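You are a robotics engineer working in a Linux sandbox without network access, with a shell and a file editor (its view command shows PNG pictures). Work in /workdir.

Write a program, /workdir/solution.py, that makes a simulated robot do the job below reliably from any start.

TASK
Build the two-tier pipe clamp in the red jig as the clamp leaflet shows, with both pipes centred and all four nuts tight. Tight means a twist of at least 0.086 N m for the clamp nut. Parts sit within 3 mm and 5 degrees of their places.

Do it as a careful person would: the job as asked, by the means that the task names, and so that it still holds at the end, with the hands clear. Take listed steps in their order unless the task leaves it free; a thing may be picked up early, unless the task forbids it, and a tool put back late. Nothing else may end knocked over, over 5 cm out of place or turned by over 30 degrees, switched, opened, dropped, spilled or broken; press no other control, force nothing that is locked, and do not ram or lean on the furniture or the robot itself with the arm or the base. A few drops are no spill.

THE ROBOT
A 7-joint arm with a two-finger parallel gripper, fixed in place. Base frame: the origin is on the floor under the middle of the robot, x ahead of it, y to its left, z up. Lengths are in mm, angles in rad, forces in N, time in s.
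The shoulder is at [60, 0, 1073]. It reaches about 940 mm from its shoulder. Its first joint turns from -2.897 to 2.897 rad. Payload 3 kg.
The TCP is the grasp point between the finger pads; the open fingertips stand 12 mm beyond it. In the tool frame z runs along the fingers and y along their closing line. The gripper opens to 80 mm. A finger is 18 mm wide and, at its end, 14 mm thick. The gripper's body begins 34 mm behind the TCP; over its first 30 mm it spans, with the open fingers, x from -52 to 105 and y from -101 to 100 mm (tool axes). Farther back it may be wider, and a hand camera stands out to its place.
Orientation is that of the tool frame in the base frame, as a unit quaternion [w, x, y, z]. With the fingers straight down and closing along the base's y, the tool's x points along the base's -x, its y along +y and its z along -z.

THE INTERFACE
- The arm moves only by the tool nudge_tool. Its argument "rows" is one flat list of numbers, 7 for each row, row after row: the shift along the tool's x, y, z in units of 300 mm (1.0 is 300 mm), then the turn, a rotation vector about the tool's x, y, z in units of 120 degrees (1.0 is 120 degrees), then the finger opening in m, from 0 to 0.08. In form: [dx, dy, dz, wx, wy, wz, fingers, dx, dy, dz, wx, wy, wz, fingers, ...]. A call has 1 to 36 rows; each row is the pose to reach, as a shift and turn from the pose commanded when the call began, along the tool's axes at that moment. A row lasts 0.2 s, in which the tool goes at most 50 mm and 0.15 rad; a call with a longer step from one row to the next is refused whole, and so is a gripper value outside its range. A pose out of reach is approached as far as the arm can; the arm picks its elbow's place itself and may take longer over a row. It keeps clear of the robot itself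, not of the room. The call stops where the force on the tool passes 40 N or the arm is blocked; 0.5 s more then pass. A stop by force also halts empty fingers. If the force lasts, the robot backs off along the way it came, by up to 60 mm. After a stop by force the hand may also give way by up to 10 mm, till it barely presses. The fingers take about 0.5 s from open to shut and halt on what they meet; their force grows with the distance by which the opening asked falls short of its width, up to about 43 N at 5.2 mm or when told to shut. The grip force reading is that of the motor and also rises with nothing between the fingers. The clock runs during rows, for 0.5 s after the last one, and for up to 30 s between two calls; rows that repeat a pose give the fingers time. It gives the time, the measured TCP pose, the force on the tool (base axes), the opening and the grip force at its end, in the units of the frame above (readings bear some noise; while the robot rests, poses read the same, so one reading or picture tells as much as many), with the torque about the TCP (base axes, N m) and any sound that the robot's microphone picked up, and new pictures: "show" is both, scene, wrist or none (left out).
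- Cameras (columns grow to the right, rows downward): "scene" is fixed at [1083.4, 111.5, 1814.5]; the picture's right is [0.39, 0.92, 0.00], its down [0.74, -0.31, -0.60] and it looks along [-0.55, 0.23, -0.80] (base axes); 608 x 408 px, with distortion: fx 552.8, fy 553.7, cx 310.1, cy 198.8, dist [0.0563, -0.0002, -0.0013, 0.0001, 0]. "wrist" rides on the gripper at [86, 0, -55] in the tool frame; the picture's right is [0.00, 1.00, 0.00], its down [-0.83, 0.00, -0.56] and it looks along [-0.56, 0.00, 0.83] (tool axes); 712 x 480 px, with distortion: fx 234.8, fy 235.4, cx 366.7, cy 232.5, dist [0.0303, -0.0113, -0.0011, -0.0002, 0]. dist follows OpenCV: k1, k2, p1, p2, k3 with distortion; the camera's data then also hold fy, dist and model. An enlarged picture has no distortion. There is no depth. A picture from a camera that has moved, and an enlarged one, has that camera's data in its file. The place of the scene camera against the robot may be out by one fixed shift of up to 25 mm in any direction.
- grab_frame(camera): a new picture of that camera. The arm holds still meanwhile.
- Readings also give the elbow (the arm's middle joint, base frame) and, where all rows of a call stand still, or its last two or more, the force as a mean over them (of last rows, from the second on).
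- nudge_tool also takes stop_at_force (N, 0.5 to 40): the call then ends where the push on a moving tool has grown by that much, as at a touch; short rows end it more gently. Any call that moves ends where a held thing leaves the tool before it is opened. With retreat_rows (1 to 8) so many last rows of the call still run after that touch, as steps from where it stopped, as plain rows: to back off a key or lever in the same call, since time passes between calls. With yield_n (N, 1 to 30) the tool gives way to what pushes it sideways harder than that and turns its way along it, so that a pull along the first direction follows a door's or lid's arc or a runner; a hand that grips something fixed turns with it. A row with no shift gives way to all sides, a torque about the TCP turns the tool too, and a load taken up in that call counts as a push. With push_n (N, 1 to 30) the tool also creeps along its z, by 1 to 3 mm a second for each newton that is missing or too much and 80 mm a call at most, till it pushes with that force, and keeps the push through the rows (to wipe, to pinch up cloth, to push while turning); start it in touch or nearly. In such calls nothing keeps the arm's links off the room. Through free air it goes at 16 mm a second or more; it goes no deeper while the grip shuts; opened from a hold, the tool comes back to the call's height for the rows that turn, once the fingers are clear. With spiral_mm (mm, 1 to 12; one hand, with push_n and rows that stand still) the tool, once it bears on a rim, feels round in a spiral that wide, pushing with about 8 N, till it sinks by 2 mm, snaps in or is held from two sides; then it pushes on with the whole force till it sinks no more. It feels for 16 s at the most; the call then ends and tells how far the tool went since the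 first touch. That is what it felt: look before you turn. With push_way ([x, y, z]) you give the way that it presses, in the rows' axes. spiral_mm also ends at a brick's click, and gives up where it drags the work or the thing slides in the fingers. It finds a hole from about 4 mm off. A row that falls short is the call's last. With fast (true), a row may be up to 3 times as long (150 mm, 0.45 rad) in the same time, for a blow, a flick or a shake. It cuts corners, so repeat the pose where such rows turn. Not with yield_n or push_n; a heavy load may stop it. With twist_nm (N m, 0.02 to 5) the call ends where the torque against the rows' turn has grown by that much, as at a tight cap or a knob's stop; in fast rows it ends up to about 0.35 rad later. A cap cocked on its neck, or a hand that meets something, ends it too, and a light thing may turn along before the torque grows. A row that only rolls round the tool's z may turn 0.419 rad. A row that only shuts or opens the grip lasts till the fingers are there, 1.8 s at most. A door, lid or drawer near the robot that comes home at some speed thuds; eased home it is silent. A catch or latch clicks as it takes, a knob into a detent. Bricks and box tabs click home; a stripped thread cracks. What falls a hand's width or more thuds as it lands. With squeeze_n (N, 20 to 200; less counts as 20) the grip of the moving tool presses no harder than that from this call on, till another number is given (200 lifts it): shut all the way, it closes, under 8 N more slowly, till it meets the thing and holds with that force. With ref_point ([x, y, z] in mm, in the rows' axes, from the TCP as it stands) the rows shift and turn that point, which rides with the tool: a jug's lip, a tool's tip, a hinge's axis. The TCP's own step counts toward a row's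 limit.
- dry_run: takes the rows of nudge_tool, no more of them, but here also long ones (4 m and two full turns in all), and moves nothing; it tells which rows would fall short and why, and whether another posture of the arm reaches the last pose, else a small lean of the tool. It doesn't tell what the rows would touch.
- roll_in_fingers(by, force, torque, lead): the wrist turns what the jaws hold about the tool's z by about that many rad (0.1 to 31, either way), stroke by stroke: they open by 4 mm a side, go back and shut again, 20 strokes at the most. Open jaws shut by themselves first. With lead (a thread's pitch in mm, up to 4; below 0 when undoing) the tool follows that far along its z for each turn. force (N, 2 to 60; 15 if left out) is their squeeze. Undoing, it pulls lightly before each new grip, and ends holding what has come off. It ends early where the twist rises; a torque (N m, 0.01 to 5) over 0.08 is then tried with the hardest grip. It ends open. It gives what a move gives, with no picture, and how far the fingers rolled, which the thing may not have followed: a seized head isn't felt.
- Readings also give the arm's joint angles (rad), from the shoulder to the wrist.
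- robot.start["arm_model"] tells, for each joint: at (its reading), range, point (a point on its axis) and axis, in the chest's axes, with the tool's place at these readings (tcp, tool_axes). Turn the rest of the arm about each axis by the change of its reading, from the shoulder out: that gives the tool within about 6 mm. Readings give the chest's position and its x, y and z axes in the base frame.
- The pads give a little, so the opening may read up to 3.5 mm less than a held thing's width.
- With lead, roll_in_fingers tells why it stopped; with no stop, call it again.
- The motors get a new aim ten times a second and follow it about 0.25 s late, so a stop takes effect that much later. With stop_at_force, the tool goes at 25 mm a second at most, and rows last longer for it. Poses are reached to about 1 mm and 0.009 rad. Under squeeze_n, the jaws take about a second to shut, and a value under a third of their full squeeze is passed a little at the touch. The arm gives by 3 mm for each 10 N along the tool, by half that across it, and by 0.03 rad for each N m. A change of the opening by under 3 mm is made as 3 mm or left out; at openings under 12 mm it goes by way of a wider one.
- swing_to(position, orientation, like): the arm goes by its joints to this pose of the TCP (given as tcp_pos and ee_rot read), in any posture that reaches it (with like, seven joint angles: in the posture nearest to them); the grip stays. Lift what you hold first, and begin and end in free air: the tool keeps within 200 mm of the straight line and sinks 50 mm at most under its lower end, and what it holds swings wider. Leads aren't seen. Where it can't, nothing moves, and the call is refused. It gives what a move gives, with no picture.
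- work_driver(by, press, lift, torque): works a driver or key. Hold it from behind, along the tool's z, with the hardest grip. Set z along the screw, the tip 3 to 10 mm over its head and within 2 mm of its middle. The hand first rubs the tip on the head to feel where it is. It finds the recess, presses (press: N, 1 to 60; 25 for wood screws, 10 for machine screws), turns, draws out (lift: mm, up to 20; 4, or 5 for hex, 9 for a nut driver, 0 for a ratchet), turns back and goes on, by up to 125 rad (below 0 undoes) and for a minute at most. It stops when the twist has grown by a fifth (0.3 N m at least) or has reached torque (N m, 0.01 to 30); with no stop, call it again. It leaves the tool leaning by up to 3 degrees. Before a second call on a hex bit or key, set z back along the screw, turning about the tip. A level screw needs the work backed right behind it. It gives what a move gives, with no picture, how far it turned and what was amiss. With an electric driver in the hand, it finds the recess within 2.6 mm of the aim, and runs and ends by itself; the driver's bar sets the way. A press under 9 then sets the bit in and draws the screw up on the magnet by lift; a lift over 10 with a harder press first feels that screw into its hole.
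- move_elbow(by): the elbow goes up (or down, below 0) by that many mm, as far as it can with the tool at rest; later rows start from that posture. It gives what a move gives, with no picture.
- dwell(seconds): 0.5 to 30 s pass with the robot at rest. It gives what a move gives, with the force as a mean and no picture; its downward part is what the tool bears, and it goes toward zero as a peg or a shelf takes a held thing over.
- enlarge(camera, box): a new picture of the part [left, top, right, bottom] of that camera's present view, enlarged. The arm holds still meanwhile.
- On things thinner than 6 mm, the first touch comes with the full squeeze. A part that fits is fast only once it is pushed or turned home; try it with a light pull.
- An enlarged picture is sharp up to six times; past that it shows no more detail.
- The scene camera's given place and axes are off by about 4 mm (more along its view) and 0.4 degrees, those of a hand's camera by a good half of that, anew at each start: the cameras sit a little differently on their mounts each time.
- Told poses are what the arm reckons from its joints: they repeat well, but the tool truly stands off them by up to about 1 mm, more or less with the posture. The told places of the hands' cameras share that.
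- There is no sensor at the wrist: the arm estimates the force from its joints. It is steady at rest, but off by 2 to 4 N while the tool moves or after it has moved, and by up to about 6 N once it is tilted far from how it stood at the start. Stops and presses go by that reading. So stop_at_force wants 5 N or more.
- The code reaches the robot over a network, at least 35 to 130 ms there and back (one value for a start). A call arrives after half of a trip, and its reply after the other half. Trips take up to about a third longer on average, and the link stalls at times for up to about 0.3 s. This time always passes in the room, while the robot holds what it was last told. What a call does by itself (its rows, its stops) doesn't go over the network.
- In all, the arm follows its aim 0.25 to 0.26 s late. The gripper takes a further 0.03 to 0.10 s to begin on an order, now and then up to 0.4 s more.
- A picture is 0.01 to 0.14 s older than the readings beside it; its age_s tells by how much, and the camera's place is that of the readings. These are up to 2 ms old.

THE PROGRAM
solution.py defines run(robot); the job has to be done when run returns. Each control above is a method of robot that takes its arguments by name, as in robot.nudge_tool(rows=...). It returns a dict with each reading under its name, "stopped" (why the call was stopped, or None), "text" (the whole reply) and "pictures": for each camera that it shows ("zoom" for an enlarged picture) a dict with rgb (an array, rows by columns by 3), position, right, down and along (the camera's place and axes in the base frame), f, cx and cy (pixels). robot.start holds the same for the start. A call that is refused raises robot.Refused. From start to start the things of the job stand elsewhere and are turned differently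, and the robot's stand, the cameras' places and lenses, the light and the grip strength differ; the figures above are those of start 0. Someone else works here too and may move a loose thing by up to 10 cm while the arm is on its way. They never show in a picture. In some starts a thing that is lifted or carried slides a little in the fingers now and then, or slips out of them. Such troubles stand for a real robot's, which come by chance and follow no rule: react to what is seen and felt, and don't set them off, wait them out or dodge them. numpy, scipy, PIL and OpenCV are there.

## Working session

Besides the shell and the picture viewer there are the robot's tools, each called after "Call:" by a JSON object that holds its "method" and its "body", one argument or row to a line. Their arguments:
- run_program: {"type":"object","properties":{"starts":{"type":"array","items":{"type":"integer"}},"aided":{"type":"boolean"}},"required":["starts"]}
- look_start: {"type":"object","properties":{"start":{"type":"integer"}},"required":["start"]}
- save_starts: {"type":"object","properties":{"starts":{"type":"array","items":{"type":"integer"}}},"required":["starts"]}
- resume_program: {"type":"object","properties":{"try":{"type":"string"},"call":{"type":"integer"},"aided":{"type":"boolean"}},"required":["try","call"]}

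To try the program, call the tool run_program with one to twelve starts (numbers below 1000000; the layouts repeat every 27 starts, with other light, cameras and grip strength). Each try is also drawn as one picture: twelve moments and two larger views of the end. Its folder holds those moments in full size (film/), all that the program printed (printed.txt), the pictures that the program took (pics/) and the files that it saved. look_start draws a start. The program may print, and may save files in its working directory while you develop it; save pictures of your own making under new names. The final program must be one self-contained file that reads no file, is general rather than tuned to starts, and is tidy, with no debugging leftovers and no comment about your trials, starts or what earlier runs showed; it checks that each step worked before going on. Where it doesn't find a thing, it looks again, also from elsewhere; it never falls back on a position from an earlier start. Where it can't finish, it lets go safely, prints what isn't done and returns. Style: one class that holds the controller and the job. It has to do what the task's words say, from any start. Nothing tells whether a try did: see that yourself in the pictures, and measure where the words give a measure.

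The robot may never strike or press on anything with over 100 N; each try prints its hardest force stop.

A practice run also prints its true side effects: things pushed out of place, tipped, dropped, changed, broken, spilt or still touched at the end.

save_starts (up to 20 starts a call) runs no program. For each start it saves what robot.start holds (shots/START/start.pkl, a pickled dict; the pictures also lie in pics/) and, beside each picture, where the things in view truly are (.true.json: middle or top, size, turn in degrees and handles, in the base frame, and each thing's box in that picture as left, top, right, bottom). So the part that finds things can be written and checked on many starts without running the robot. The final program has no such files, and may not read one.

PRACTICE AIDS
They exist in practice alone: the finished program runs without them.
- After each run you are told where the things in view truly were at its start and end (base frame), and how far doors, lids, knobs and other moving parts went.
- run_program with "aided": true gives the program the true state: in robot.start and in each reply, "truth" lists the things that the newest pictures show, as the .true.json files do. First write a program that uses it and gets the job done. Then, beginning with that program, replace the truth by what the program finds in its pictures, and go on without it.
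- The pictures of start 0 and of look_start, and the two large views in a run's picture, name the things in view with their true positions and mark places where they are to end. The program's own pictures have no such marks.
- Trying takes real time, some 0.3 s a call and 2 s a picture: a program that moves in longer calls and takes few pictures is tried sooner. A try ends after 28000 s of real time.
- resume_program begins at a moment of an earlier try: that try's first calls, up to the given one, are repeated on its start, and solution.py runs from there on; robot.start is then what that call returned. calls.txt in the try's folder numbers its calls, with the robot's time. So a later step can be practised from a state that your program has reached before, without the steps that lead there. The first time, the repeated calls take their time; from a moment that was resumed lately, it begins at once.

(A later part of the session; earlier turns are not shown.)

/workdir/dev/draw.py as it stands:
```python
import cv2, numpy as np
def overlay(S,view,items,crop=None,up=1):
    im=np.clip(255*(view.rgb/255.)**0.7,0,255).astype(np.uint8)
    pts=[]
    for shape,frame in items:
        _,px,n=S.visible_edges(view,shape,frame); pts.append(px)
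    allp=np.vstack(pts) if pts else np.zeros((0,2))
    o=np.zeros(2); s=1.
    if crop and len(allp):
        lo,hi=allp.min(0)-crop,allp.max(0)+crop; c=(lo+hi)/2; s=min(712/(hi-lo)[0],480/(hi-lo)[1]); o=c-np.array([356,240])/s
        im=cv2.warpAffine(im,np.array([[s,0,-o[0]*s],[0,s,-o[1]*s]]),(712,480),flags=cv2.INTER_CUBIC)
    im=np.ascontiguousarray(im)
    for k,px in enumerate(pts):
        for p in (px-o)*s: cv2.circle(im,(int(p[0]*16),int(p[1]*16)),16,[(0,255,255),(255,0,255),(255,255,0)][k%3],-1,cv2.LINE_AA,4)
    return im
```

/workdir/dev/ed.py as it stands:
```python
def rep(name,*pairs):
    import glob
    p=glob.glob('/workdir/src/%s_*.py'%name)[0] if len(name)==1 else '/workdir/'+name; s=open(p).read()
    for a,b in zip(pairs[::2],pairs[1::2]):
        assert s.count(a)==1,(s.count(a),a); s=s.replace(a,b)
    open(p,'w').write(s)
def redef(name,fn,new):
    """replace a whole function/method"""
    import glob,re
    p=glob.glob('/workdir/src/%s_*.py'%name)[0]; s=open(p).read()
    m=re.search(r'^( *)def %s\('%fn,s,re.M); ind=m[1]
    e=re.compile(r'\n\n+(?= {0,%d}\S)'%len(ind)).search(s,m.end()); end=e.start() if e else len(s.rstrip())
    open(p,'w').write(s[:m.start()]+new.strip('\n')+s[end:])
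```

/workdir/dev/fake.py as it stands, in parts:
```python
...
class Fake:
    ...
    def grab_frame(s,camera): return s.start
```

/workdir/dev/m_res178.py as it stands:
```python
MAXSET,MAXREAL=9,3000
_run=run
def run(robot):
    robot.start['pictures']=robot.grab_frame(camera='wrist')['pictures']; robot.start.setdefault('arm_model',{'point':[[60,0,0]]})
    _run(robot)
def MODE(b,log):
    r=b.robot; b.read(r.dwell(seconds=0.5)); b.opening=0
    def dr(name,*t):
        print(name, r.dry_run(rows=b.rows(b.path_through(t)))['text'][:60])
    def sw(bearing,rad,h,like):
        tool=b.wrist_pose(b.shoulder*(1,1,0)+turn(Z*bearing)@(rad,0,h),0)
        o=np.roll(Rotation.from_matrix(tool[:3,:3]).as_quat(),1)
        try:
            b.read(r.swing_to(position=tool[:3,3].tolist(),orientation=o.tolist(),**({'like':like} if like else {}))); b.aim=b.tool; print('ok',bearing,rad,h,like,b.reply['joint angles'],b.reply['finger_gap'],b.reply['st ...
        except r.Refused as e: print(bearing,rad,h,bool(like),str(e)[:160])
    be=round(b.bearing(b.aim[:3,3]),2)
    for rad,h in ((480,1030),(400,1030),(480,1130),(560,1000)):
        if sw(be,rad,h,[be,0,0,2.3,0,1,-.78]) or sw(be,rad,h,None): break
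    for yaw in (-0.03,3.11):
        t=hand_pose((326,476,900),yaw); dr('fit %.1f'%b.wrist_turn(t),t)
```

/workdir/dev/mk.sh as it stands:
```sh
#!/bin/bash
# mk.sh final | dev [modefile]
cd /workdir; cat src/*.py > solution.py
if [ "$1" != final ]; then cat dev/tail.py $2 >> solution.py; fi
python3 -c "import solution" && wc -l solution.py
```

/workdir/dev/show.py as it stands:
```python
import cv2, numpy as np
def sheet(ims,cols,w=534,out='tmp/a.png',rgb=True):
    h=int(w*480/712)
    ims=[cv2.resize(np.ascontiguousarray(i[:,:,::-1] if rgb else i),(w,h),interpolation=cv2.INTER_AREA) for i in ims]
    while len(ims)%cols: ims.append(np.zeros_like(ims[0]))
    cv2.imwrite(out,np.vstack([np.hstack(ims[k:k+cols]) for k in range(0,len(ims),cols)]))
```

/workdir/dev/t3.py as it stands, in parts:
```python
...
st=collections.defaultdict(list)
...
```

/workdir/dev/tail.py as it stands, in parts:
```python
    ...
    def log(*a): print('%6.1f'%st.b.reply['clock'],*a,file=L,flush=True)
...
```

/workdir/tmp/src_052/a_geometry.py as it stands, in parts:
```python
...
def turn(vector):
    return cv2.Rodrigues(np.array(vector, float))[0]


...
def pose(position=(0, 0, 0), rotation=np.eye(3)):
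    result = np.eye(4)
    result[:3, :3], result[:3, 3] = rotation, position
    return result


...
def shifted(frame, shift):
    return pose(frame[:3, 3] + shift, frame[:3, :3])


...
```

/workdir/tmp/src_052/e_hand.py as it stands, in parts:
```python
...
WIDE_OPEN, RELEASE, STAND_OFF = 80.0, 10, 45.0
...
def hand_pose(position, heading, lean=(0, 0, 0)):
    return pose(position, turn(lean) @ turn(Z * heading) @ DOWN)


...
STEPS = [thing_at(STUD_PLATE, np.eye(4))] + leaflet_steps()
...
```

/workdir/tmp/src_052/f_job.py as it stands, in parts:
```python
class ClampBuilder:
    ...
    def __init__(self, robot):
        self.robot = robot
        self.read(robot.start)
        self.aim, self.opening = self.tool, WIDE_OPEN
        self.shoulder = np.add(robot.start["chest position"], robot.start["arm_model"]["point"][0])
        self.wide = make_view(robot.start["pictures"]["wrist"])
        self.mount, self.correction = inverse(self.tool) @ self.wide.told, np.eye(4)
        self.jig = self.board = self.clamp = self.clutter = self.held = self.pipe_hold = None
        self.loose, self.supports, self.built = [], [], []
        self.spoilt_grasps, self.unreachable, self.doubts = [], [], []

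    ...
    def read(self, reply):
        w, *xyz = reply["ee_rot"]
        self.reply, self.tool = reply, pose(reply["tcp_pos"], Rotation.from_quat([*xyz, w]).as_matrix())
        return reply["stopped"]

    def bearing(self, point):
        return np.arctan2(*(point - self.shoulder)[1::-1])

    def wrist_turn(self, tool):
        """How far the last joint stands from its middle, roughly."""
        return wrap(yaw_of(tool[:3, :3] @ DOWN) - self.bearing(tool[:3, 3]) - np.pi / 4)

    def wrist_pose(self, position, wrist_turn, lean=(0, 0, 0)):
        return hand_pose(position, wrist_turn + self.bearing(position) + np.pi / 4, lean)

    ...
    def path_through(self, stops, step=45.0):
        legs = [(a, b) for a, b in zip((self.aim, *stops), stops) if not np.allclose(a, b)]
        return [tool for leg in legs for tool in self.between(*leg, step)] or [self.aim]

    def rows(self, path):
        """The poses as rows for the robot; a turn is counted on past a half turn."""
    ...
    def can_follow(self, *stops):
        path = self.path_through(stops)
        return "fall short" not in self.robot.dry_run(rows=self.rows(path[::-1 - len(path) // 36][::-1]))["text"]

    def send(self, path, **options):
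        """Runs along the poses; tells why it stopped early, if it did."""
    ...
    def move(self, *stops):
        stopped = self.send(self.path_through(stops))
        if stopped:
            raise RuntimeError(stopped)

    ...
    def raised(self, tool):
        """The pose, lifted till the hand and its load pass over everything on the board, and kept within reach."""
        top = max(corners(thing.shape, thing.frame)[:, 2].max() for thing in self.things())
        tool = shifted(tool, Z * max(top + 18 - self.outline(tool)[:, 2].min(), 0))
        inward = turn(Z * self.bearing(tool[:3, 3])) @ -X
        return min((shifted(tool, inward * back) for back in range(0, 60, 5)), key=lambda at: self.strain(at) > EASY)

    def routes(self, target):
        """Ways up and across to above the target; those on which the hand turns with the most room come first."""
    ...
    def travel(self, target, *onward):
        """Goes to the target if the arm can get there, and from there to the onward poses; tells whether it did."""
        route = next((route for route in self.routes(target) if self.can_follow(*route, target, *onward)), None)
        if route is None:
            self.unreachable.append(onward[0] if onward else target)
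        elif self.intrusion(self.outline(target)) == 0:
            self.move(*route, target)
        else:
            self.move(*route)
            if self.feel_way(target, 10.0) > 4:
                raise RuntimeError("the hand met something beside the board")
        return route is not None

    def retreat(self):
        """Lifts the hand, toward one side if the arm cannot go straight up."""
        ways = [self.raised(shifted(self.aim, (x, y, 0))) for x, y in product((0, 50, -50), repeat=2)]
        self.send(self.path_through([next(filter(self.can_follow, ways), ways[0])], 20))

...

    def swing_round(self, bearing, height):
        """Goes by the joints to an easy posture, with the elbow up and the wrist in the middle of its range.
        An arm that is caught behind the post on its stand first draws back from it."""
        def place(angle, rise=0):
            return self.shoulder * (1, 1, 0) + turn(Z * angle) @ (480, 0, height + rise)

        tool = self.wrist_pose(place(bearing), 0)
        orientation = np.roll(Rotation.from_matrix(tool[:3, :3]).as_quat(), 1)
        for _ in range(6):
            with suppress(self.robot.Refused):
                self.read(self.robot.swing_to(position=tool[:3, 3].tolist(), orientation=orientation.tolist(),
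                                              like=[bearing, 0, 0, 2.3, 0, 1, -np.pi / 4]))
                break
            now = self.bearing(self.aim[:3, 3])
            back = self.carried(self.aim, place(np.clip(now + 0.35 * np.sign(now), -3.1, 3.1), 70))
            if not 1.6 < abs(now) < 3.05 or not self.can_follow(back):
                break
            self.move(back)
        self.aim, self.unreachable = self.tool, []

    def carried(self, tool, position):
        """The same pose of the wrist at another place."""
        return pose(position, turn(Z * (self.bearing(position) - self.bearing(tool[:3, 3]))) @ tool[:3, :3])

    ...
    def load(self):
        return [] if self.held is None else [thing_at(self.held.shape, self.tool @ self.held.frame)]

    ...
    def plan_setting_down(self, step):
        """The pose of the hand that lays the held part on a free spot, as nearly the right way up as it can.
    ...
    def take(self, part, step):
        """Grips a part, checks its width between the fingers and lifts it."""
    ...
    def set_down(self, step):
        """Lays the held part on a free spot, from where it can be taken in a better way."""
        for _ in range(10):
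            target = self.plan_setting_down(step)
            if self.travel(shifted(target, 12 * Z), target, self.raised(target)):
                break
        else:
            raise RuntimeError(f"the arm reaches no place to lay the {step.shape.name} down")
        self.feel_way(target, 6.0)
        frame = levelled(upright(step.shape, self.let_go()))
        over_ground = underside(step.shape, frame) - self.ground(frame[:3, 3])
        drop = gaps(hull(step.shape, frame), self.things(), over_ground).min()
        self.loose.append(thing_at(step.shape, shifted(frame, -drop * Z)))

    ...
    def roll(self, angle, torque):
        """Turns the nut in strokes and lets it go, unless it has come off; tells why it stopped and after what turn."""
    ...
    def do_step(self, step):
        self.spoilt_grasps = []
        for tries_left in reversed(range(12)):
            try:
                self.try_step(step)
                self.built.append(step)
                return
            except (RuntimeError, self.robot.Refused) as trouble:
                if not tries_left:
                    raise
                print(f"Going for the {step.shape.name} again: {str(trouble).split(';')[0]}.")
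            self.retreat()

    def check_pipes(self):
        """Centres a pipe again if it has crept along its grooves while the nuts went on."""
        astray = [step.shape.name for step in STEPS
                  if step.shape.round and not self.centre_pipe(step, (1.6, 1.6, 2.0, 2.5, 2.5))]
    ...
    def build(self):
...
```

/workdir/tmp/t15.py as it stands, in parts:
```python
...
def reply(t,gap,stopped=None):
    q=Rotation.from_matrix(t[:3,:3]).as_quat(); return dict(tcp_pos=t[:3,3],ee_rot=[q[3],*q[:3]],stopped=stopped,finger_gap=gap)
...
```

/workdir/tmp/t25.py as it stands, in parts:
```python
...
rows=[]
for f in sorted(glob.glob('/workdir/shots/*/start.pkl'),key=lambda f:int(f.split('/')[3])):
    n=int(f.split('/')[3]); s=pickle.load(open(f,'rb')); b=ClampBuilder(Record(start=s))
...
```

Call:
{"method": "resume_program", "body": {
  "try": "052_start178",
  "call": 103
}}

```text
start 178: the program ran to its end; ended at 126 s after 12 calls; force stops 0; side effects: wp low0 is still touched; picture: runs/056_start178/film.png
truly, at the start (base frame, mm): red clamp jig middle [276.0, 478.0, 760.0], turned -2.0 degrees; stud plate middle [280.0, 588.0, 807.0], turned -2.0 degrees; green half shell middle [168.0, 307.0, 755.0], turned -110.0 degrees; green half shell middle [82.0, 321.0, 758.0], turned 30.0 degrees; thick steel pipe middle [271.0, 364.0, 761.0], turned -93.0 degrees; green half shell middle [16.0, 379.0, 759.0], turned -2.0 degrees; green half shell middle [141.0, 479.0, 759.0], turned -2.0 degrees; gold spacer plate middle [406.0, 363.0, 759.0], turned -2.0 degrees; gold spacer plate middle [466.0, 360.0, 759.0], turned -2.0 degrees; black half shell middle [-81.0, 647.0, 748.0], turned 146.0 degrees; black half shell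 middle [-17.0, 458.0, 757.0], turned 70.0 degrees; thin steel pipe middle [470.0, 580.0, 758.0], turned 88.0 degrees; black half shell middle [145.0, 584.0, 757.0], turned -2.0 degrees; black half shell middle [85.0, 587.0, 757.0], turned -2.0 degrees; silver cover plate middle [410.0, 463.0, 760.0], turned -2.0 degrees; silver cover plate middle [470.0, 460.0, 760.0], turned -2.0 degrees
truly, at the end (base frame, mm): red clamp jig middle [276.0, 478.0, 760.0], turned -2.0 degrees; stud plate middle [276.0, 478.0, 815.0], turned -2.0 degrees; green half shell middle [169.0, 306.0, 897.0], turned -110.0 degrees; green half shell middle [82.0, 321.0, 758.0], turned 30.0 degrees; thick steel pipe middle [271.0, 364.0, 761.0], turned -93.0 degrees; green half shell middle [16.0, 379.0, 759.0], turned -2.0 degrees; green half shell middle [141.0, 479.0, 759.0], turned -2.0 degrees; gold spacer plate middle [406.0, 363.0, 759.0], turned -2.0 degrees; gold spacer plate middle [466.0, 360.0, 759.0], turned -2.0 degrees; black half shell middle [-81.0, 647.0, 748.0], turned 146.0 degrees; black half shell middle [-17.0, 458.0, 757.0], turned 70.0 degrees; thin steel pipe middle [470.0, 580.0, 758.0], turned 88.0 degrees; black half shell middle [145.0, 584.0, 757.0], turned -2.0 degrees; black half shell middle [85.0, 587.0, 757.0], turned -2.0 degrees; silver cover plate middle [410.0, 463.0, 760.0], turned -2.0 degrees; silver cover plate middle [470.0, 460.0, 760.0], turned -2.0 degrees
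1.23 480 1030 True it found no way there; nothing moved
1.23 480 1030 False it found no way there; nothing moved
1.23 400 1030 True it found no way there; nothing moved
1.23 400 1030 False it found no way there; nothing moved
1.23 480 1130 True it found no way there; nothing moved
1.23 480 1130 False it found no way there; nothing moved
1.23 560 1000 True it found no way there; nothing moved
1.23 560 1000 False it found no way there; nothing moved
fit -1.9 would fall short: row 4, 5, 6, 7, 8, 9, 10 (row 4: joint 5, 
fit 1.3 would fall short: row 6, 7, 8, 9, 10, 11, 12, 13, 14 (row 6:
built 0 real 4 []
```

```bash
cd /workdir && grep -n "WRIST_\|^EASY\|OUT_OF_REACH =" src/e_hand.py | head; cat src/a_geometry.py | sed -n 1,79p; python3 - <<'E'
import pickle,numpy as np
np.set_printoptions(precision=3,suppress=True,linewidth=200)
s=pickle.load(open('shots/0/start.pkl','rb')); 
for k,v in s['arm_model'].items(): print(k,np.array(v))
E
grep -h "taken gap" runs/*/log.txt | sed 's/.*q \[//; s/\]//' | awk '{if ($6<0.3 || $5>1 || $5<-1) print}' | head -50; grep -h "taken gap" runs/*/log.txt | wc -l
```

```text
5:EASY, OUT_OF_REACH, IMPOSSIBLE = 5, 22, 90
10:WRIST_BACK, WRIST_SIDE = 207, 88
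11:WRIST_UNDERSIDE = np.vstack([arc(Z * -64 * np.cos(angle), 64 * np.sin(angle), samples=int(32 * np.sin(angle)) + 1)
"""Builds the two-tier pipe clamp in the red jig.

Every part is located by fitting its edges to enlarged pictures of the hand camera: where it lies, how it sits in
the fingers, and where it has ended. Lengths are in mm and angles in rad; poses are 4 x 4 matrices.
"""
from contextlib import suppress
from functools import lru_cache
from itertools import count, product
from operator import attrgetter, itemgetter
from types import SimpleNamespace as Record

import cv2
import numpy as np
from scipy import ndimage, optimize, signal
from scipy.spatial.transform import Rotation

X, Y, Z = np.eye(3)
CORNERS = np.array(list(product((1, -1), repeat=3)))


# ---------------------------------------------------------------- poses

def turn(vector):
    return cv2.Rodrigues(np.array(vector, float))[0]


def turn_vector(rotation):
    return Rotation.from_matrix(rotation).as_rotvec()


def pose(position=(0, 0, 0), rotation=np.eye(3)):
    result = np.eye(4)
    result[:3, :3], result[:3, 3] = rotation, position
    return result


def inverse(frame):
    return pose(-frame[:3, :3].T @ frame[:3, 3], frame[:3, :3].T)


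def apply(frame, points):
    return np.asarray(points, float) @ frame[:3, :3].T + frame[:3, 3]


def local(frame, points):
    return (np.asarray(points, float) - frame[:3, 3]) @ frame[:3, :3]


def shifted(frame, shift):
    return pose(frame[:3, 3] + shift, frame[:3, :3])


def norm(vectors):
    return np.sqrt(np.sum(np.square(vectors), axis=-1))


def unit(vectors):
    return vectors / np.maximum(norm(vectors), 1e-9)[..., None]


def wrap(angle, period=2 * np.pi):
    return (angle + period / 2) % period - period / 2


def yaw_of(frame):
    return np.arctan2(frame[1, 0] - frame[0, 1], frame[0, 0] + frame[1, 1])


def apart(a, b):
    """Distance and angle between two poses."""
    return norm(a[:3, 3] - b[:3, 3]), np.arccos(np.clip((np.sum(a[:3, :3] * b[:3, :3]) - 1) / 2, -1, 1))


def swing(source, target):
    """The shortest rotation that takes one direction to another."""
    axis = np.cross(source, target)
    return turn(unit(axis) * np.arctan2(norm(axis), source @ target))


at [ 0.564 -0.273  0.003  2.52   0.001  0.894  0.566]
range [[-2.862  2.862]
 [-1.728  1.728]
 [-2.862  2.862]
 [ 0.105  3.037]
 [-2.862  2.862]
 [-0.576  3.124]
 [-3.648  2.077]]
point [[ 60.    0.    0. ]
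 [ 60.    0.    0. ]
 [-11.9 -45.5 304.3]
 [ 55.1  -2.8 326.5]
 [351.2 185.7 150.4]
 [351.2 185.7 150.4]
 [425.5 233.   43.4]]
axis [[ 0.     0.     1.   ]
 [-0.535  0.845  0.   ]
 [-0.228 -0.144  0.963]
 [-0.537  0.843 -0.001]
 [ 0.658  0.419 -0.626]
 [-0.537  0.844 -0.   ]
 [ 0.    -0.    -1.   ]]
slides [False False False False False False False]
tcp [425.5 232.9 -56.6]
tool_axes [[-1.    -0.001 -0.   ]
 [-0.001  1.    -0.   ]
 [ 0.    -0.    -1.   ]]
 0.6 -0.6  0.9  3.   1.1  0.6  0.2
 0.6 -0.6  0.9  3.   1.1  0.6  0.2
 1.1  0.6 -0.1  1.8 -1.2  0.7 -1.2
 1.1  0.2  0.1  2.5 -0.7  0.2 -2.1
-0.6  0.8  1.6  2.6 -1.1  1.  -1.3
 0.   1.2  1.2  1.8 -1.3  1.1 -1.4
-0.7  1.   1.7  2.7 -1.2  1.1 -1.1
 0.2  1.   1.4  2.1 -1.1  1.1 -0.9
-0.8  1.   1.6  2.5 -1.2  1.1 -1.5
 0.6  0.4  0.   2.1 -1.3  0.5 -1.2
 1.9  0.7 -0.2  1.6 -1.2  0.6 -1.5
 1.9  0.7 -0.1  1.6 -1.1  0.6 -1.5
 0.   1.1  1.3  1.8 -1.1  1.2 -1.6
 0.1  1.1  1.2  1.6 -1.1  1.2 -1.7
-0.9 -1.1  1.9  1.7  1.1  1.2 -0.1
-0.9 -1.1  1.9  1.7  1.1  1.2 -0.1
-0.9 -1.1  1.9  1.7  1.1  1.2 -0.1
-0.9 -1.1  1.9  1.7  1.1  1.2 -0.1
-0.9 -1.1  1.9  1.7  1.1  1.2 -0.1
 1.6  0.2 -0.4  2.4 -1.3  0.8 -0.7
 1.6  0.1 -0.2  2.5 -1.1  0.9 -0.7
 1.4  0.1  0.1  2.4 -1.2  0.9 -0.8
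 1.5  0.5 -0.8  2.2 -0.5  0.2 -1.7
 1.3  0.3 -0.8  2.3 -2.2  0.2 -0.5
 0.9  0.5  0.5  2.  -1.2  1.  -0.9
-0.9 -0.3  2.4  2.3 -1.1  0.5 -1. 
 1.5  0.9 -0.4  1.4 -1.   0.2 -1.6
 1.5  0.2 -0.3  2.5 -0.6  0.2 -2.2
-0.6  0.8  1.6  2.6 -1.1  1.  -1.3
-0.   1.2  1.4  1.7 -1.2  1.3 -1.5
 0.2  1.1  1.4  2.1 -1.2  1.2 -0.9
 0.3  1.1  1.4  2.1 -1.2  1.2 -0.8
-0.4  1.1  1.5  2.2 -1.2  1.2 -1.4
-0.4  1.1  1.4  2.1 -1.2  1.3 -1.5
-0.3  1.1  1.4  1.9 -1.2  1.3 -1.4
 2.3  0.3 -0.9  2.5  0.2  0.2  0.4
-0.6  0.8  1.6  2.6 -1.1  0.9 -1.4
 0.5  0.4  0.1  2.1 -1.4  0.5 -1.2
 1.9  0.2 -0.7  2.5 -0.4  0.1 -2.3
-0.6  0.8  1.6  2.6 -1.1  0.9 -1.4
1757
```

```bash
cd /workdir && cat > dev/fk.py <<'E'
from common import *
s=pickle.load(open('/workdir/shots/0/start.pkl','rb')); M={k:np.array(v) for k,v in s['arm_model'].items()}
def fk(q):
    T=pose((0,0,1072.9))
    for p,a,d in zip(M['point'],M['axis'],np.array(q)-M['at']):
        R=turn(a*d); T=T@pose(p-R@p,R)
    return T@pose(M['tcp'],M['tool_axes'].T)
if __name__=='__main__':
    a=np.array([-0.351, 0.319, 1.744, 2.592, 2.466, -0.464, -2.419]); b=np.array([1.23,-.15,0,2.4,0,.89,-.78])
    for u in np.linspace(0,1,11): T=fk(a+(b-a)*u); print(T[:3,3],T[:3,2])
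E
cd dev && python3 fk.py
```

```text
[171.17 309.86 902.54] [ 0.02  0.22 -0.97]
[204.73 351.2  893.14] [ 0.07  0.34 -0.94]
[226.73 393.9  894.17] [ 0.08  0.44 -0.89]
[236.02 434.1  903.13] [ 0.03  0.52 -0.86]
[233.78 467.71 917.05] [-0.04  0.55 -0.83]
[223.44 491.34 933.17] [-0.12  0.54 -0.84]
[209.95 503.02 949.52] [-0.18  0.47 -0.86]
[198.71 502.53 965.22] [-0.21  0.38 -0.9 ]
[194.51 491.22 980.5 ] [-0.19  0.26 -0.95]
[200.57 471.5  996.3 ] [-0.12  0.13 -0.99]
[ 218.25  446.13 1013.78] [ 0.  0. -1.]
```

```bash
cd /workdir && python3 - <<'E'
import pickle,numpy as np
s=pickle.load(open('shots/0/start.pkl','rb')); M={k:np.array(v).tolist() for k,v in s['arm_model'].items()}
open('dev/res_head.py','w').write('''MAXSET,MAXREAL=9,3000
_M=%r
_run=run
def run(robot):
    robot.start['pictures']=robot.grab_frame(camera='wrist')['pictures']; robot.start.setdefault('arm_model',_M)
    _run(robot)
'''%M)
E
cat dev/res_head.py - > dev/m_res178.py <<'E'
def fk(q):
    T=pose((0,0,1072.9))
    for p,a,d in zip(np.array(_M['point']),np.array(_M['axis']),np.array(q)-_M['at']):
        R=turn(a*d); T=T@pose(p-R@p,R)
    return T@pose(_M['tcp'],np.array(_M['tool_axes']).T)
def MODE(b,log):
    r=b.robot; b.read(r.dwell(seconds=0.5)); b.opening=0
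    def dr(name,*t):
        print(name, r.dry_run(rows=b.rows(b.path_through(t)))['text'][:60])
    def sw(q):
        tool=fk(q); o=np.roll(Rotation.from_matrix(tool[:3,:3]).as_quat(),1)
        try:
            b.read(r.swing_to(position=tool[:3,3].tolist(),orientation=o.tolist(),like=list(map(float,q)))); b.aim=b.tool; print('ok',q,b.reply['joint angles'],b.reply['finger_gap'],b.reply['stopped']); return True
        except r.Refused as e: print(q,str(e)[:160])
    a=np.array(b.reply['joint angles']); e=np.array([1.23,-.15,0,2.4,0,.89,-.78])
    for q in np.linspace(a,e,7)[1:]:
        if not sw(q):
            print(' rows',b.send([fk(x) for x in np.linspace(b.reply['joint angles'],q,7)[1:]]),b.reply['joint angles'])
    for yaw in (-0.03,3.11):
        t=hand_pose((326,476,900),yaw); dr('fit %.1f'%b.wrist_turn(t),t)
E
dev/mk.sh dev dev/m_res178.py
```

```text
1833 solution.py
```

Call:
{"method": "resume_program", "body": {
  "try": "052_start178",
  "call": 103
}}

```text
start 178: the program ran to its end; ended at 133 s after 10 calls; force stops 0; side effects: wp low0 is still touched; picture: runs/057_start178/film.png
truly, at the start (base frame, mm): red clamp jig middle [276.0, 478.0, 760.0], turned -2.0 degrees; stud plate middle [280.0, 588.0, 807.0], turned -2.0 degrees; green half shell middle [168.0, 307.0, 755.0], turned -110.0 degrees; green half shell middle [82.0, 321.0, 758.0], turned 30.0 degrees; thick steel pipe middle [271.0, 364.0, 761.0], turned -93.0 degrees; green half shell middle [16.0, 379.0, 759.0], turned -2.0 degrees; green half shell middle [141.0, 479.0, 759.0], turned -2.0 degrees; gold spacer plate middle [406.0, 363.0, 759.0], turned -2.0 degrees; gold spacer plate middle [466.0, 360.0, 759.0], turned -2.0 degrees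; black half shell middle [-81.0, 647.0, 748.0], turned 146.0 degrees; black half shell middle [-17.0, 458.0, 757.0], turned 70.0 degrees; thin steel pipe middle [470.0, 580.0, 758.0], turned 88.0 degrees; black half shell middle [145.0, 584.0, 757.0], turned -2.0 degrees; black half shell middle [85.0, 587.0, 757.0], turned -2.0 degrees; silver cover plate middle [410.0, 463.0, 760.0], turned -2.0 degrees; silver cover plate middle [470.0, 460.0, 760.0], turned -2.0 degrees
truly, at the end (base frame, mm): red clamp jig middle [276.0, 478.0, 760.0], turned -2.0 degrees; stud plate middle [276.0, 478.0, 815.0], turned -2.0 degrees; green half shell middle [220.0, 441.0, 1009.0], turned -65.0 degrees; green half shell middle [82.0, 321.0, 758.0], turned 30.0 degrees; thick steel pipe middle [271.0, 364.0, 761.0], turned -93.0 degrees; green half shell middle [16.0, 379.0, 759.0], turned -2.0 degrees; green half shell middle [141.0, 479.0, 759.0], turned -2.0 degrees; gold spacer plate middle [406.0, 363.0, 759.0], turned -2.0 degrees; gold spacer plate middle [466.0, 360.0, 759.0], turned -2.0 degrees; black half shell middle [-81.0, 647.0, 748.0], turned 146.0 degrees; black half shell middle [-17.0, 458.0, 757.0], turned 70.0 degrees; thin steel pipe middle [470.0, 580.0, 758.0], turned 88.0 degrees; black half shell middle [145.0, 584.0, 757.0], turned -2.0 degrees; black half shell middle [85.0, 587.0, 757.0], turned -2.0 degrees; silver cover plate middle [410.0, 463.0, 760.0], turned -2.0 degrees; silver cover plate middle [470.0, 460.0, 760.0], turned -2.0 degrees
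ok [-0.1  0.2  1.5  2.6  2.1 -0.2 -2.1] [-0.108, 0.255, 1.484, 2.576, 1.984, -0.25, -2.07] 69.6 None
ok [ 0.2  0.2  1.2  2.5  1.6 -0.  -1.9] [0.215, 0.143, 1.122, 2.536, 1.607, 0.005, -1.829] 69.6 None
ok [ 0.4  0.1  0.9  2.5  1.2  0.2 -1.6] [0.442, 0.084, 0.871, 2.494, 1.248, 0.209, -1.613] 69.6 None
ok [ 0.7  0.   0.6  2.5  0.8  0.4 -1.3] [0.454, 0.007, 0.833, 2.466, 0.831, 0.433, -1.332] 69.6 None
ok [ 1.  -0.1  0.3  2.4  0.4  0.7 -1.1] [0.902, -0.072, 0.354, 2.429, 0.417, 0.667, -1.061] 69.6 None
ok [ 1.2 -0.1  0.   2.4  0.   0.9 -0.8] [1.215, -0.15, 0.017, 2.402, -0.002, 0.888, -0.777] 69.6 None
fit -1.9 every row is in reach
fit 1.3 every row is in reach
built 0 real 9 []
```

```bash
cd /workdir && python3 - <<'E'
import pickle,glob,numpy as np
A=np.array([pickle.load(open(f,'rb'))['chest axes'] for f in glob.glob('shots/*/start.pkl')[:80]]); print(np.abs(A-np.eye(3)).max())
import sys; sys.path.insert(0,'dev')
from ed import *
redef('f','swing_round','''
    def pose_at(self, angles):
        """Where the hand is at these joint angles."""
        model, frame = self.robot.start["arm_model"], np.eye(4)
        points = np.add(self.robot.start["chest position"], model["point"])
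        for point, axis, change in zip(points, model["axis"], np.subtract(angles, model["at"])):
            frame = frame @ pose(point, turn(np.multiply(axis, change))) @ pose(-point)
        return frame @ self.home

    def swing_to(self, tool, angles):
        """Goes by the joints to a pose, in the posture nearest to these angles; tells whether there was a way."""
        orientation = np.roll(Rotation.from_matrix(tool[:3, :3]).as_quat(), 1)
        try:
            self.read(self.robot.swing_to(position=tool[:3, 3].tolist(), orientation=orientation.tolist(),
                                          like=angles.tolist()))
        except self.robot.Refused:
            return False
        self.aim, self.unreachable = self.tool, []
        return True

    def swing_round(self, bearing, height):
        """Turns the arm to a bearing, in its easy posture. If it is caught behind the post on its stand, it first
        draws back from it."""
        def place(angle, rise=0):
            return self.shoulder * (1, 1, 0) + turn(Z * angle) @ (480, 0, height + rise)

        for _ in range(6):
            if self.swing_to(self.wrist_pose(place(bearing), 0), np.r_[bearing, EASY_POSTURE]):
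                return
            now = self.bearing(self.aim[:3, 3])
            back = self.carried(self.aim, place(np.clip(now + 0.35 * np.sign(now), -3.1, 3.1), 70))
            if not 1.6 < abs(now) < 3.05 or not self.can_follow(back):
                return
            self.move(back)

    def straighten(self):
        """Brings a twisted arm back to its easy posture, a little at a time and well above the board."""
        self.retreat()
        easy = np.r_[self.bearing(self.aim[:3, 3]), EASY_POSTURE]
        for angles in np.linspace(self.reply["joint angles"], easy, 7)[1:]:
            self.swing_to(shifted(self.raised(self.pose_at(angles)), 30 * Z), angles)
''')
rep('f','''        self.aim, self.opening = self.tool, WIDE_OPEN
        self.shoulder''','''        self.home, self.aim, self.opening = self.tool, self.tool, WIDE_OPEN
        self.shoulder''',
'''        route = next((route for route in self.routes(target)''','''        if self.board is not None and abs(self.reply["joint angles"][4]) > WRIST_FLIPPED:
            self.straighten()
        route = next((route for route in self.routes(target)''',
'''            self.retreat()

    def check_pipes''','''            self.retreat()
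            if tries_left in (3, 6):
                self.straighten()

    def check_pipes''',
'''        """Lays the held part on a free spot, from where it can be taken in a better way."""
        for _ in range(10):
            target = self.plan_setting_down(step)
''','''        """Lays the held part on a free spot, from where it can be taken in a better way, or else back where it was."""
        for tries_left in reversed(range(11)):
            target = self.plan_setting_down(step) if tries_left else self.held.taken_at
''')
rep('e','WRIST_BACK, WRIST_SIDE = 207, 88\n','''EASY_POSTURE = (0, 0, 2.3, 0, 0.84, -np.pi / 4)  # joints 2 to 7: elbow up, hand down, wrist in the middle of its range
WRIST_FLIPPED = 1.8  # joint 5
WRIST_BACK, WRIST_SIDE = 207, 88
''')
E
sed -n 1,16p src/e_hand.py; grep -n "home" src/f_job.py; cd dev; python3 -c "
from fk import *
for q in ([0,0,0,2.3,0,.84,-.78],[0,-.15,0,2.4,0,.89,-.78]): print(fk(q)[:3,3],fk(q)[:3,2])"
cat > m_twist.py <<'E'
MAXSET,MAXREAL=9,4000
def MODE(b,log):
    del STEPS[7:]
    b.check_pipes=lambda:None; b.is_built=lambda:False
    rng=np.random.default_rng(int(abs(b.home[0,3])*10)); take=b.take; st=b.straighten
    def twisted(part,step):
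        take(part,step); s=rng.choice((-1,1)); be=b.bearing(b.aim[:3,3]); q3=rng.uniform(-1.7,1.7)
        goal=[be-q3*.92,0.3,q3,2.55,s*rng.uniform(2,2.8),rng.uniform(-.55,.2),-.78-s*rng.uniform(0,2.5)]
        for q in np.linspace(b.reply['joint angles'],goal,8)[1:]: b.swing_to(shifted(b.raised(b.pose_at(q)),15*Z),q)
        log('TWISTED',b.reply['joint angles'],b.reply['tcp_pos'])
    def straighten():
        a=np.array(b.reply['joint angles']); st(); log('STRAIGHT',b.reply['joint angles'],b.reply['tcp_pos']); print(a,'->',np.array(b.reply['joint angles']))
    b.take=twisted; b.straighten=straighten
    b.build()
E
cd ..; dev/mk.sh dev dev/m_twist.py
```

```text
0.0005
# ---------------------------------------------------------------- the hand

DOWN = np.diag([-1.0, 1, -1])
WIDE_OPEN, RELEASE, STAND_OFF = 80.0, 10, 45.0
EASY, OUT_OF_REACH, IMPOSSIBLE = 5, 22, 90
HAND_BODY = [((-21, -102, -48), (21, 102, -33)), ((-26, -102, -76), (26, 102, -48)),
             ((-32, -102, -112), (32, 102, -72)), ((-53, -17, -88), (-26, 17, -44)),
             ((67, -23, -92), (119, 23, -41)), ((25, -8, -100), (80, 8, -61)), ((-56, -56, -190), (56, 56, -110))]
PALM = block_shape("palm", (22, 102, 22))
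EASY_POSTURE = (0, 0, 2.3, 0, 0.84, -np.pi / 4)  # joints 2 to 7: elbow up, hand down, wrist in the middle of its range
WRIST_FLIPPED = 1.8  # joint 5
WRIST_BACK, WRIST_SIDE = 207, 88
WRIST_UNDERSIDE = np.vstack([arc(Z * -64 * np.cos(angle), 64 * np.sin(angle), samples=int(32 * np.sin(angle)) + 1)
                             for angle in np.linspace(0, np.pi / 2, 9)])[:, :3]


7:        self.home, self.aim, self.opening = self.tool, self.tool, WIDE_OPEN
174:        return frame @ self.home
302:        home = self.aim[:3, 3]
303:        for bearing in None, *sorted((-1.3, -0.65, 0, 0.65, 1.3), key=lambda other: abs(other - self.bearing(home))):
305:                self.swing_round(bearing, home[2] + 30)
309:                        if norm((patch[:3, 3] - self.shoulder)[:2]) < 850 and self.confirm_jig(patch, home[2]):
[572.22  -0.03 987.7 ] [ 0. -0. -1.]
[ 533.37   -0.03 1013.78] [ 0. -0. -1.]
1848 solution.py
```

```bash
cd /workdir && sed -i 's/self\.home/self.first_pose/' src/f_job.py && sed -i 's/b\.home/b.first_pose/' dev/m_twist.py && dev/mk.sh dev dev/m_twist.py
```

```text
1848 solution.py
```

Call:
{"method": "run_program", "body": {
  "starts": [178,63,84,92]
}}

```text
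start 178: the program ran to its end; ended at 309 s after 289 calls; force stops 0; side effects: none; picture: runs/058_start178/film.png
truly, at the start (base frame, mm): red clamp jig middle [276.0, 478.0, 760.0], turned -2.0 degrees; stud plate middle [280.0, 588.0, 807.0], turned -2.0 degrees; green half shell middle [168.0, 307.0, 755.0], turned -110.0 degrees; green half shell middle [82.0, 321.0, 758.0], turned 30.0 degrees; thick steel pipe middle [271.0, 364.0, 761.0], turned -93.0 degrees; green half shell middle [16.0, 379.0, 759.0], turned -2.0 degrees; green half shell middle [141.0, 479.0, 759.0], turned -2.0 degrees; gold spacer plate middle [406.0, 363.0, 759.0], turned -2.0 degrees; gold spacer plate middle [466.0, 360.0, 759.0], turned -2.0 degrees; black half shell middle [-81.0, 647.0, 748.0], turned 146.0 degrees; black half shell middle [-17.0, 458.0, 757.0], turned 70.0 degrees; thin steel pipe middle [470.0, 580.0, 758.0], turned 88.0 degrees; black half shell middle [145.0, 584.0, 757.0], turned -2.0 degrees; black half shell middle [85.0, 587.0, 757.0], turned -2.0 degrees; silver cover plate middle [410.0, 463.0, 760.0], turned -2.0 degrees; silver cover plate middle [470.0, 460.0, 760.0], turned -2.0 degrees
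truly, at the end (base frame, mm): red clamp jig middle [276.0, 478.0, 760.0], turned -2.0 degrees; stud plate middle [275.0, 479.0, 815.0], turned -2.0 degrees; green half shell middle [226.0, 481.0, 782.0], turned 177.0 degrees; green half shell middle [325.0, 476.0, 782.0], turned 177.0 degrees; thick steel pipe middle [276.0, 478.0, 792.0], turned 87.0 degrees; green half shell middle [326.0, 476.0, 802.0], turned 177.0 degrees; green half shell middle [225.0, 481.0, 802.0], turned 177.0 degrees; gold spacer plate middle [226.0, 481.0, 814.0], turned 178.0 degrees; gold spacer plate middle [466.0, 360.0, 759.0], turned -2.0 degrees; black half shell middle [-81.0, 647.0, 748.0], turned 146.0 degrees; black half shell middle [-19.0, 458.0, 756.0], turned 69.0 degrees; thin steel pipe middle [470.0, 580.0, 758.0], turned 88.0 degrees; black half shell middle [145.0, 584.0, 757.0], turned -2.0 degrees; black half shell middle [85.0, 587.0, 757.0], turned -2.0 degrees; silver cover plate middle [410.0, 463.0, 760.0], turned -2.0 degrees; silver cover plate middle [470.0, 460.0, 760.0], turned -2.0 degrees
[ 1.9  0.2 -0.7  2.6  2.5  0.  -2.3] -> [ 1.1 -0.  -0.1  2.3 -0.   0.9 -0.8]
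The clamp is built and its four nuts are tight.
built 7 real 383 []

start 63: the program ran to its end; ended at 382 s after 419 calls; force stops 0; side effects: none; picture: runs/058_start63/film.png
truly, at the start (base frame, mm): red clamp jig middle [185.0, 471.0, 760.0], turned 6.0 degrees; stud plate middle [174.0, 581.0, 807.0], turned 6.0 degrees; green half shell middle [124.0, 295.0, 756.0], turned 98.0 degrees; green half shell middle [-126.0, 335.0, 750.0], turned -150.0 degrees; thick steel pipe middle [198.0, 357.0, 761.0], turned -84.0 degrees; green half shell middle [-56.0, 334.0, 759.0], turned 6.0 degrees; green half shell middle [52.0, 452.0, 759.0], turned 6.0 degrees; gold spacer plate middle [332.0, 377.0, 759.0], turned 6.0 degrees; gold spacer plate middle [391.0, 383.0, 759.0], turned 6.0 degrees; black half shell middle [9.0, 353.0, 757.0], turned 155.0 degrees; black half shell middle [-134.0, 474.0, 753.0], turned 119.0 degrees; thin steel pipe middle [362.0, 601.0, 758.0], turned 96.0 degrees; black half shell middle [40.0, 556.0, 757.0], turned 6.0 degrees; silver cover plate middle [321.0, 476.0, 760.0], turned 6.0 degrees; silver cover plate middle [380.0, 483.0, 760.0], turned 6.0 degrees; clamp nut middle [236.0, 286.0, 744.0], turned 49.0 degrees
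truly, at the end (base frame, mm): red clamp jig middle [185.0, 471.0, 760.0], turned 6.0 degrees; stud plate middle [185.0, 471.0, 815.0], turned 6.0 degrees; green half shell middle [235.0, 476.0, 782.0], turned -174.0 degrees; green half shell middle [135.0, 465.0, 782.0], turned 7.0 degrees; thick steel pipe middle [185.0, 471.0, 792.0], turned 98.0 degrees; green half shell middle [135.0, 465.0, 802.0], turned 7.0 degrees; green half shell middle [236.0, 476.0, 802.0], turned 6.0 degrees; gold spacer plate middle [236.0, 477.0, 814.0], turned 6.0 degrees; gold spacer plate middle [391.0, 383.0, 759.0], turned 6.0 degrees; black half shell middle [9.0, 353.0, 757.0], turned 155.0 degrees; black half shell middle [-134.0, 474.0, 753.0], turned 119.0 degrees; thin steel pipe middle [362.0, 601.0, 758.0], turned 96.0 degrees; black half shell middle [40.0, 556.0, 757.0], turned 6.0 degrees; black half shell middle [-19.0, 550.0, 757.0], turned 6.0 degrees; silver cover plate middle [321.0, 476.0, 760.0], turned 6.0 degrees; silver cover plate middle [380.0, 483.0, 760.0], turned 6.0 degrees
[ 1.9  0.3 -0.6  2.6 -2.7 -0.5  1.1] -> [ 2.1  0.2 -0.6  2.5 -2.5 -0.4  1.1]
[ 2.1  0.2 -0.6  2.5 -2.5 -0.4  1.1] -> [ 2.3  0.1 -0.7  2.3 -2.7 -0.3  1.4]
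Going for the green half shell again: the green half shell could not be fitted as it was held.
[-0.1  0.4  1.8  2.6  2.1  0.  -1.7] -> [ 1.5 -0.   0.2  2.3  0.   0.9 -0.8]
The clamp is built and its four nuts are tight.
built 7 real 461 ['1:staged']

start 84: the program ran to its end; ended at 370 s after 330 calls; force stops 0; side effects: none; picture: runs/058_start84/film.png
truly, at the start (base frame, mm): red clamp jig middle [250.0, 650.0, 760.0], turned 6.0 degrees; stud plate middle [239.0, 760.0, 807.0], turned 6.0 degrees; green half shell middle [126.0, 537.0, 759.0], turned 6.0 degrees; green half shell middle [-55.0, 759.0, 759.0], turned -116.0 degrees; thick steel pipe middle [261.0, 536.0, 761.0], turned -85.0 degrees; green half shell middle [6.0, 516.0, 759.0], turned 6.0 degrees; green half shell middle [116.0, 632.0, 759.0], turned 6.0 degrees; gold spacer plate middle [395.0, 554.0, 759.0], turned 6.0 degrees; gold spacer plate middle [454.0, 560.0, 759.0], turned 6.0 degrees; black half shell middle [-10.0, 664.0, 757.0], turned 145.0 degrees; black half shell middle [-95.0, 470.0, 748.0], turned 8.0 degrees; thin steel pipe middle [428.0, 778.0, 758.0], turned 96.0 degrees; black half shell middle [106.0, 737.0, 757.0], turned 6.0 degrees; black half shell middle [46.0, 731.0, 757.0], turned 6.0 degrees; silver cover plate middle [385.0, 653.0, 760.0], turned 6.0 degrees; silver cover plate middle [445.0, 659.0, 760.0], turned 6.0 degrees
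truly, at the end (base frame, mm): red clamp jig middle [250.0, 650.0, 760.0], turned 6.0 degrees; stud plate middle [249.0, 651.0, 815.0], turned 6.0 degrees; green half shell middle [298.0, 655.0, 782.0], turned 5.0 degrees; green half shell middle [199.0, 646.0, 782.0], turned 5.0 degrees; thick steel pipe middle [250.0, 651.0, 792.0], turned 96.0 degrees; green half shell middle [199.0, 646.0, 802.0], turned 4.0 degrees; green half shell middle [299.0, 656.0, 802.0], turned 6.0 degrees; gold spacer plate middle [298.0, 655.0, 814.0], turned 6.0 degrees; gold spacer plate middle [454.0, 560.0, 759.0], turned 6.0 degrees; black half shell middle [-10.0, 664.0, 757.0], turned 145.0 degrees; black half shell middle [-95.0, 470.0, 748.0], turned 8.0 degrees; thin steel pipe middle [428.0, 778.0, 758.0], turned 96.0 degrees; black half shell middle [106.0, 737.0, 757.0], turned 6.0 degrees; black half shell middle [46.0, 731.0, 757.0], turned 6.0 degrees; silver cover plate middle [385.0, 653.0, 760.0], turned 6.0 degrees; silver cover plate middle [445.0, 659.0, 760.0], turned 6.0 degrees
[-0.7  0.2  2.   2.5 -2.5 -0.1 -0.6] -> [ 1.4 -0.   0.1  2.3  0.   0.9 -0.8]
The clamp is built and its four nuts are tight.
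built 7 real 459 []

start 92: the program ran to its end; ended at 305 s after 299 calls; force stops 0; side effects: none; picture: runs/058_start92/film.png
truly, at the start (base frame, mm): red clamp jig middle [384.0, 426.0, 760.0], turned -7.0 degrees; stud plate middle [397.0, 535.0, 807.0], turned -7.0 degrees; green half shell middle [236.0, 333.0, 759.0], turned -7.0 degrees; green half shell middle [155.0, 562.0, 759.0], turned 171.0 degrees; thick steel pipe middle [370.0, 312.0, 761.0], turned -97.0 degrees; green half shell middle [117.0, 348.0, 759.0], turned -7.0 degrees; green half shell middle [249.0, 437.0, 759.0], turned -7.0 degrees; gold spacer plate middle [504.0, 300.0, 759.0], turned -7.0 degrees; gold spacer plate middle [564.0, 293.0, 759.0], turned -7.0 degrees; black half shell middle [137.0, 460.0, 757.0], turned -93.0 degrees; black half shell middle [94.0, 558.0, 753.0], turned -2.0 degrees; thin steel pipe middle [586.0, 512.0, 758.0], turned 83.0 degrees; black half shell middle [262.0, 542.0, 757.0], turned -7.0 degrees; black half shell middle [202.0, 549.0, 757.0], turned -7.0 degrees; silver cover plate middle [516.0, 400.0, 760.0], turned -7.0 degrees; silver cover plate middle [576.0, 392.0, 760.0], turned -7.0 degrees
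truly, at the end (base frame, mm): red clamp jig middle [384.0, 426.0, 760.0], turned -7.0 degrees; stud plate middle [383.0, 426.0, 815.0], turned -7.0 degrees; green half shell middle [334.0, 433.0, 782.0], turned -7.0 degrees; green half shell middle [433.0, 420.0, 782.0], turned 173.0 degrees; thick steel pipe middle [384.0, 426.0, 792.0], turned 83.0 degrees; green half shell middle [433.0, 420.0, 802.0], turned 172.0 degrees; green half shell middle [334.0, 433.0, 802.0], turned 173.0 degrees; gold spacer plate middle [333.0, 432.0, 814.0], turned 173.0 degrees; gold spacer plate middle [564.0, 293.0, 759.0], turned -7.0 degrees; black half shell middle [137.0, 460.0, 757.0], turned -93.0 degrees; black half shell middle [94.0, 558.0, 753.0], turned -3.0 degrees; thin steel pipe middle [586.0, 512.0, 758.0], turned 83.0 degrees; black half shell middle [262.0, 542.0, 757.0], turned -7.0 degrees; black half shell middle [202.0, 549.0, 757.0], turned -7.0 degrees; silver cover plate middle [516.0, 400.0, 760.0], turned -7.0 degrees; silver cover plate middle [576.0, 392.0, 760.0], turned -7.0 degrees
[-0.8  0.4  1.8  2.5  2.6 -0.4 -1.2] -> [ 0.8 -0.   0.1  2.3  0.   0.9 -0.8]
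The clamp is built and its four nuts are tight.
built 7 real 386 []
```

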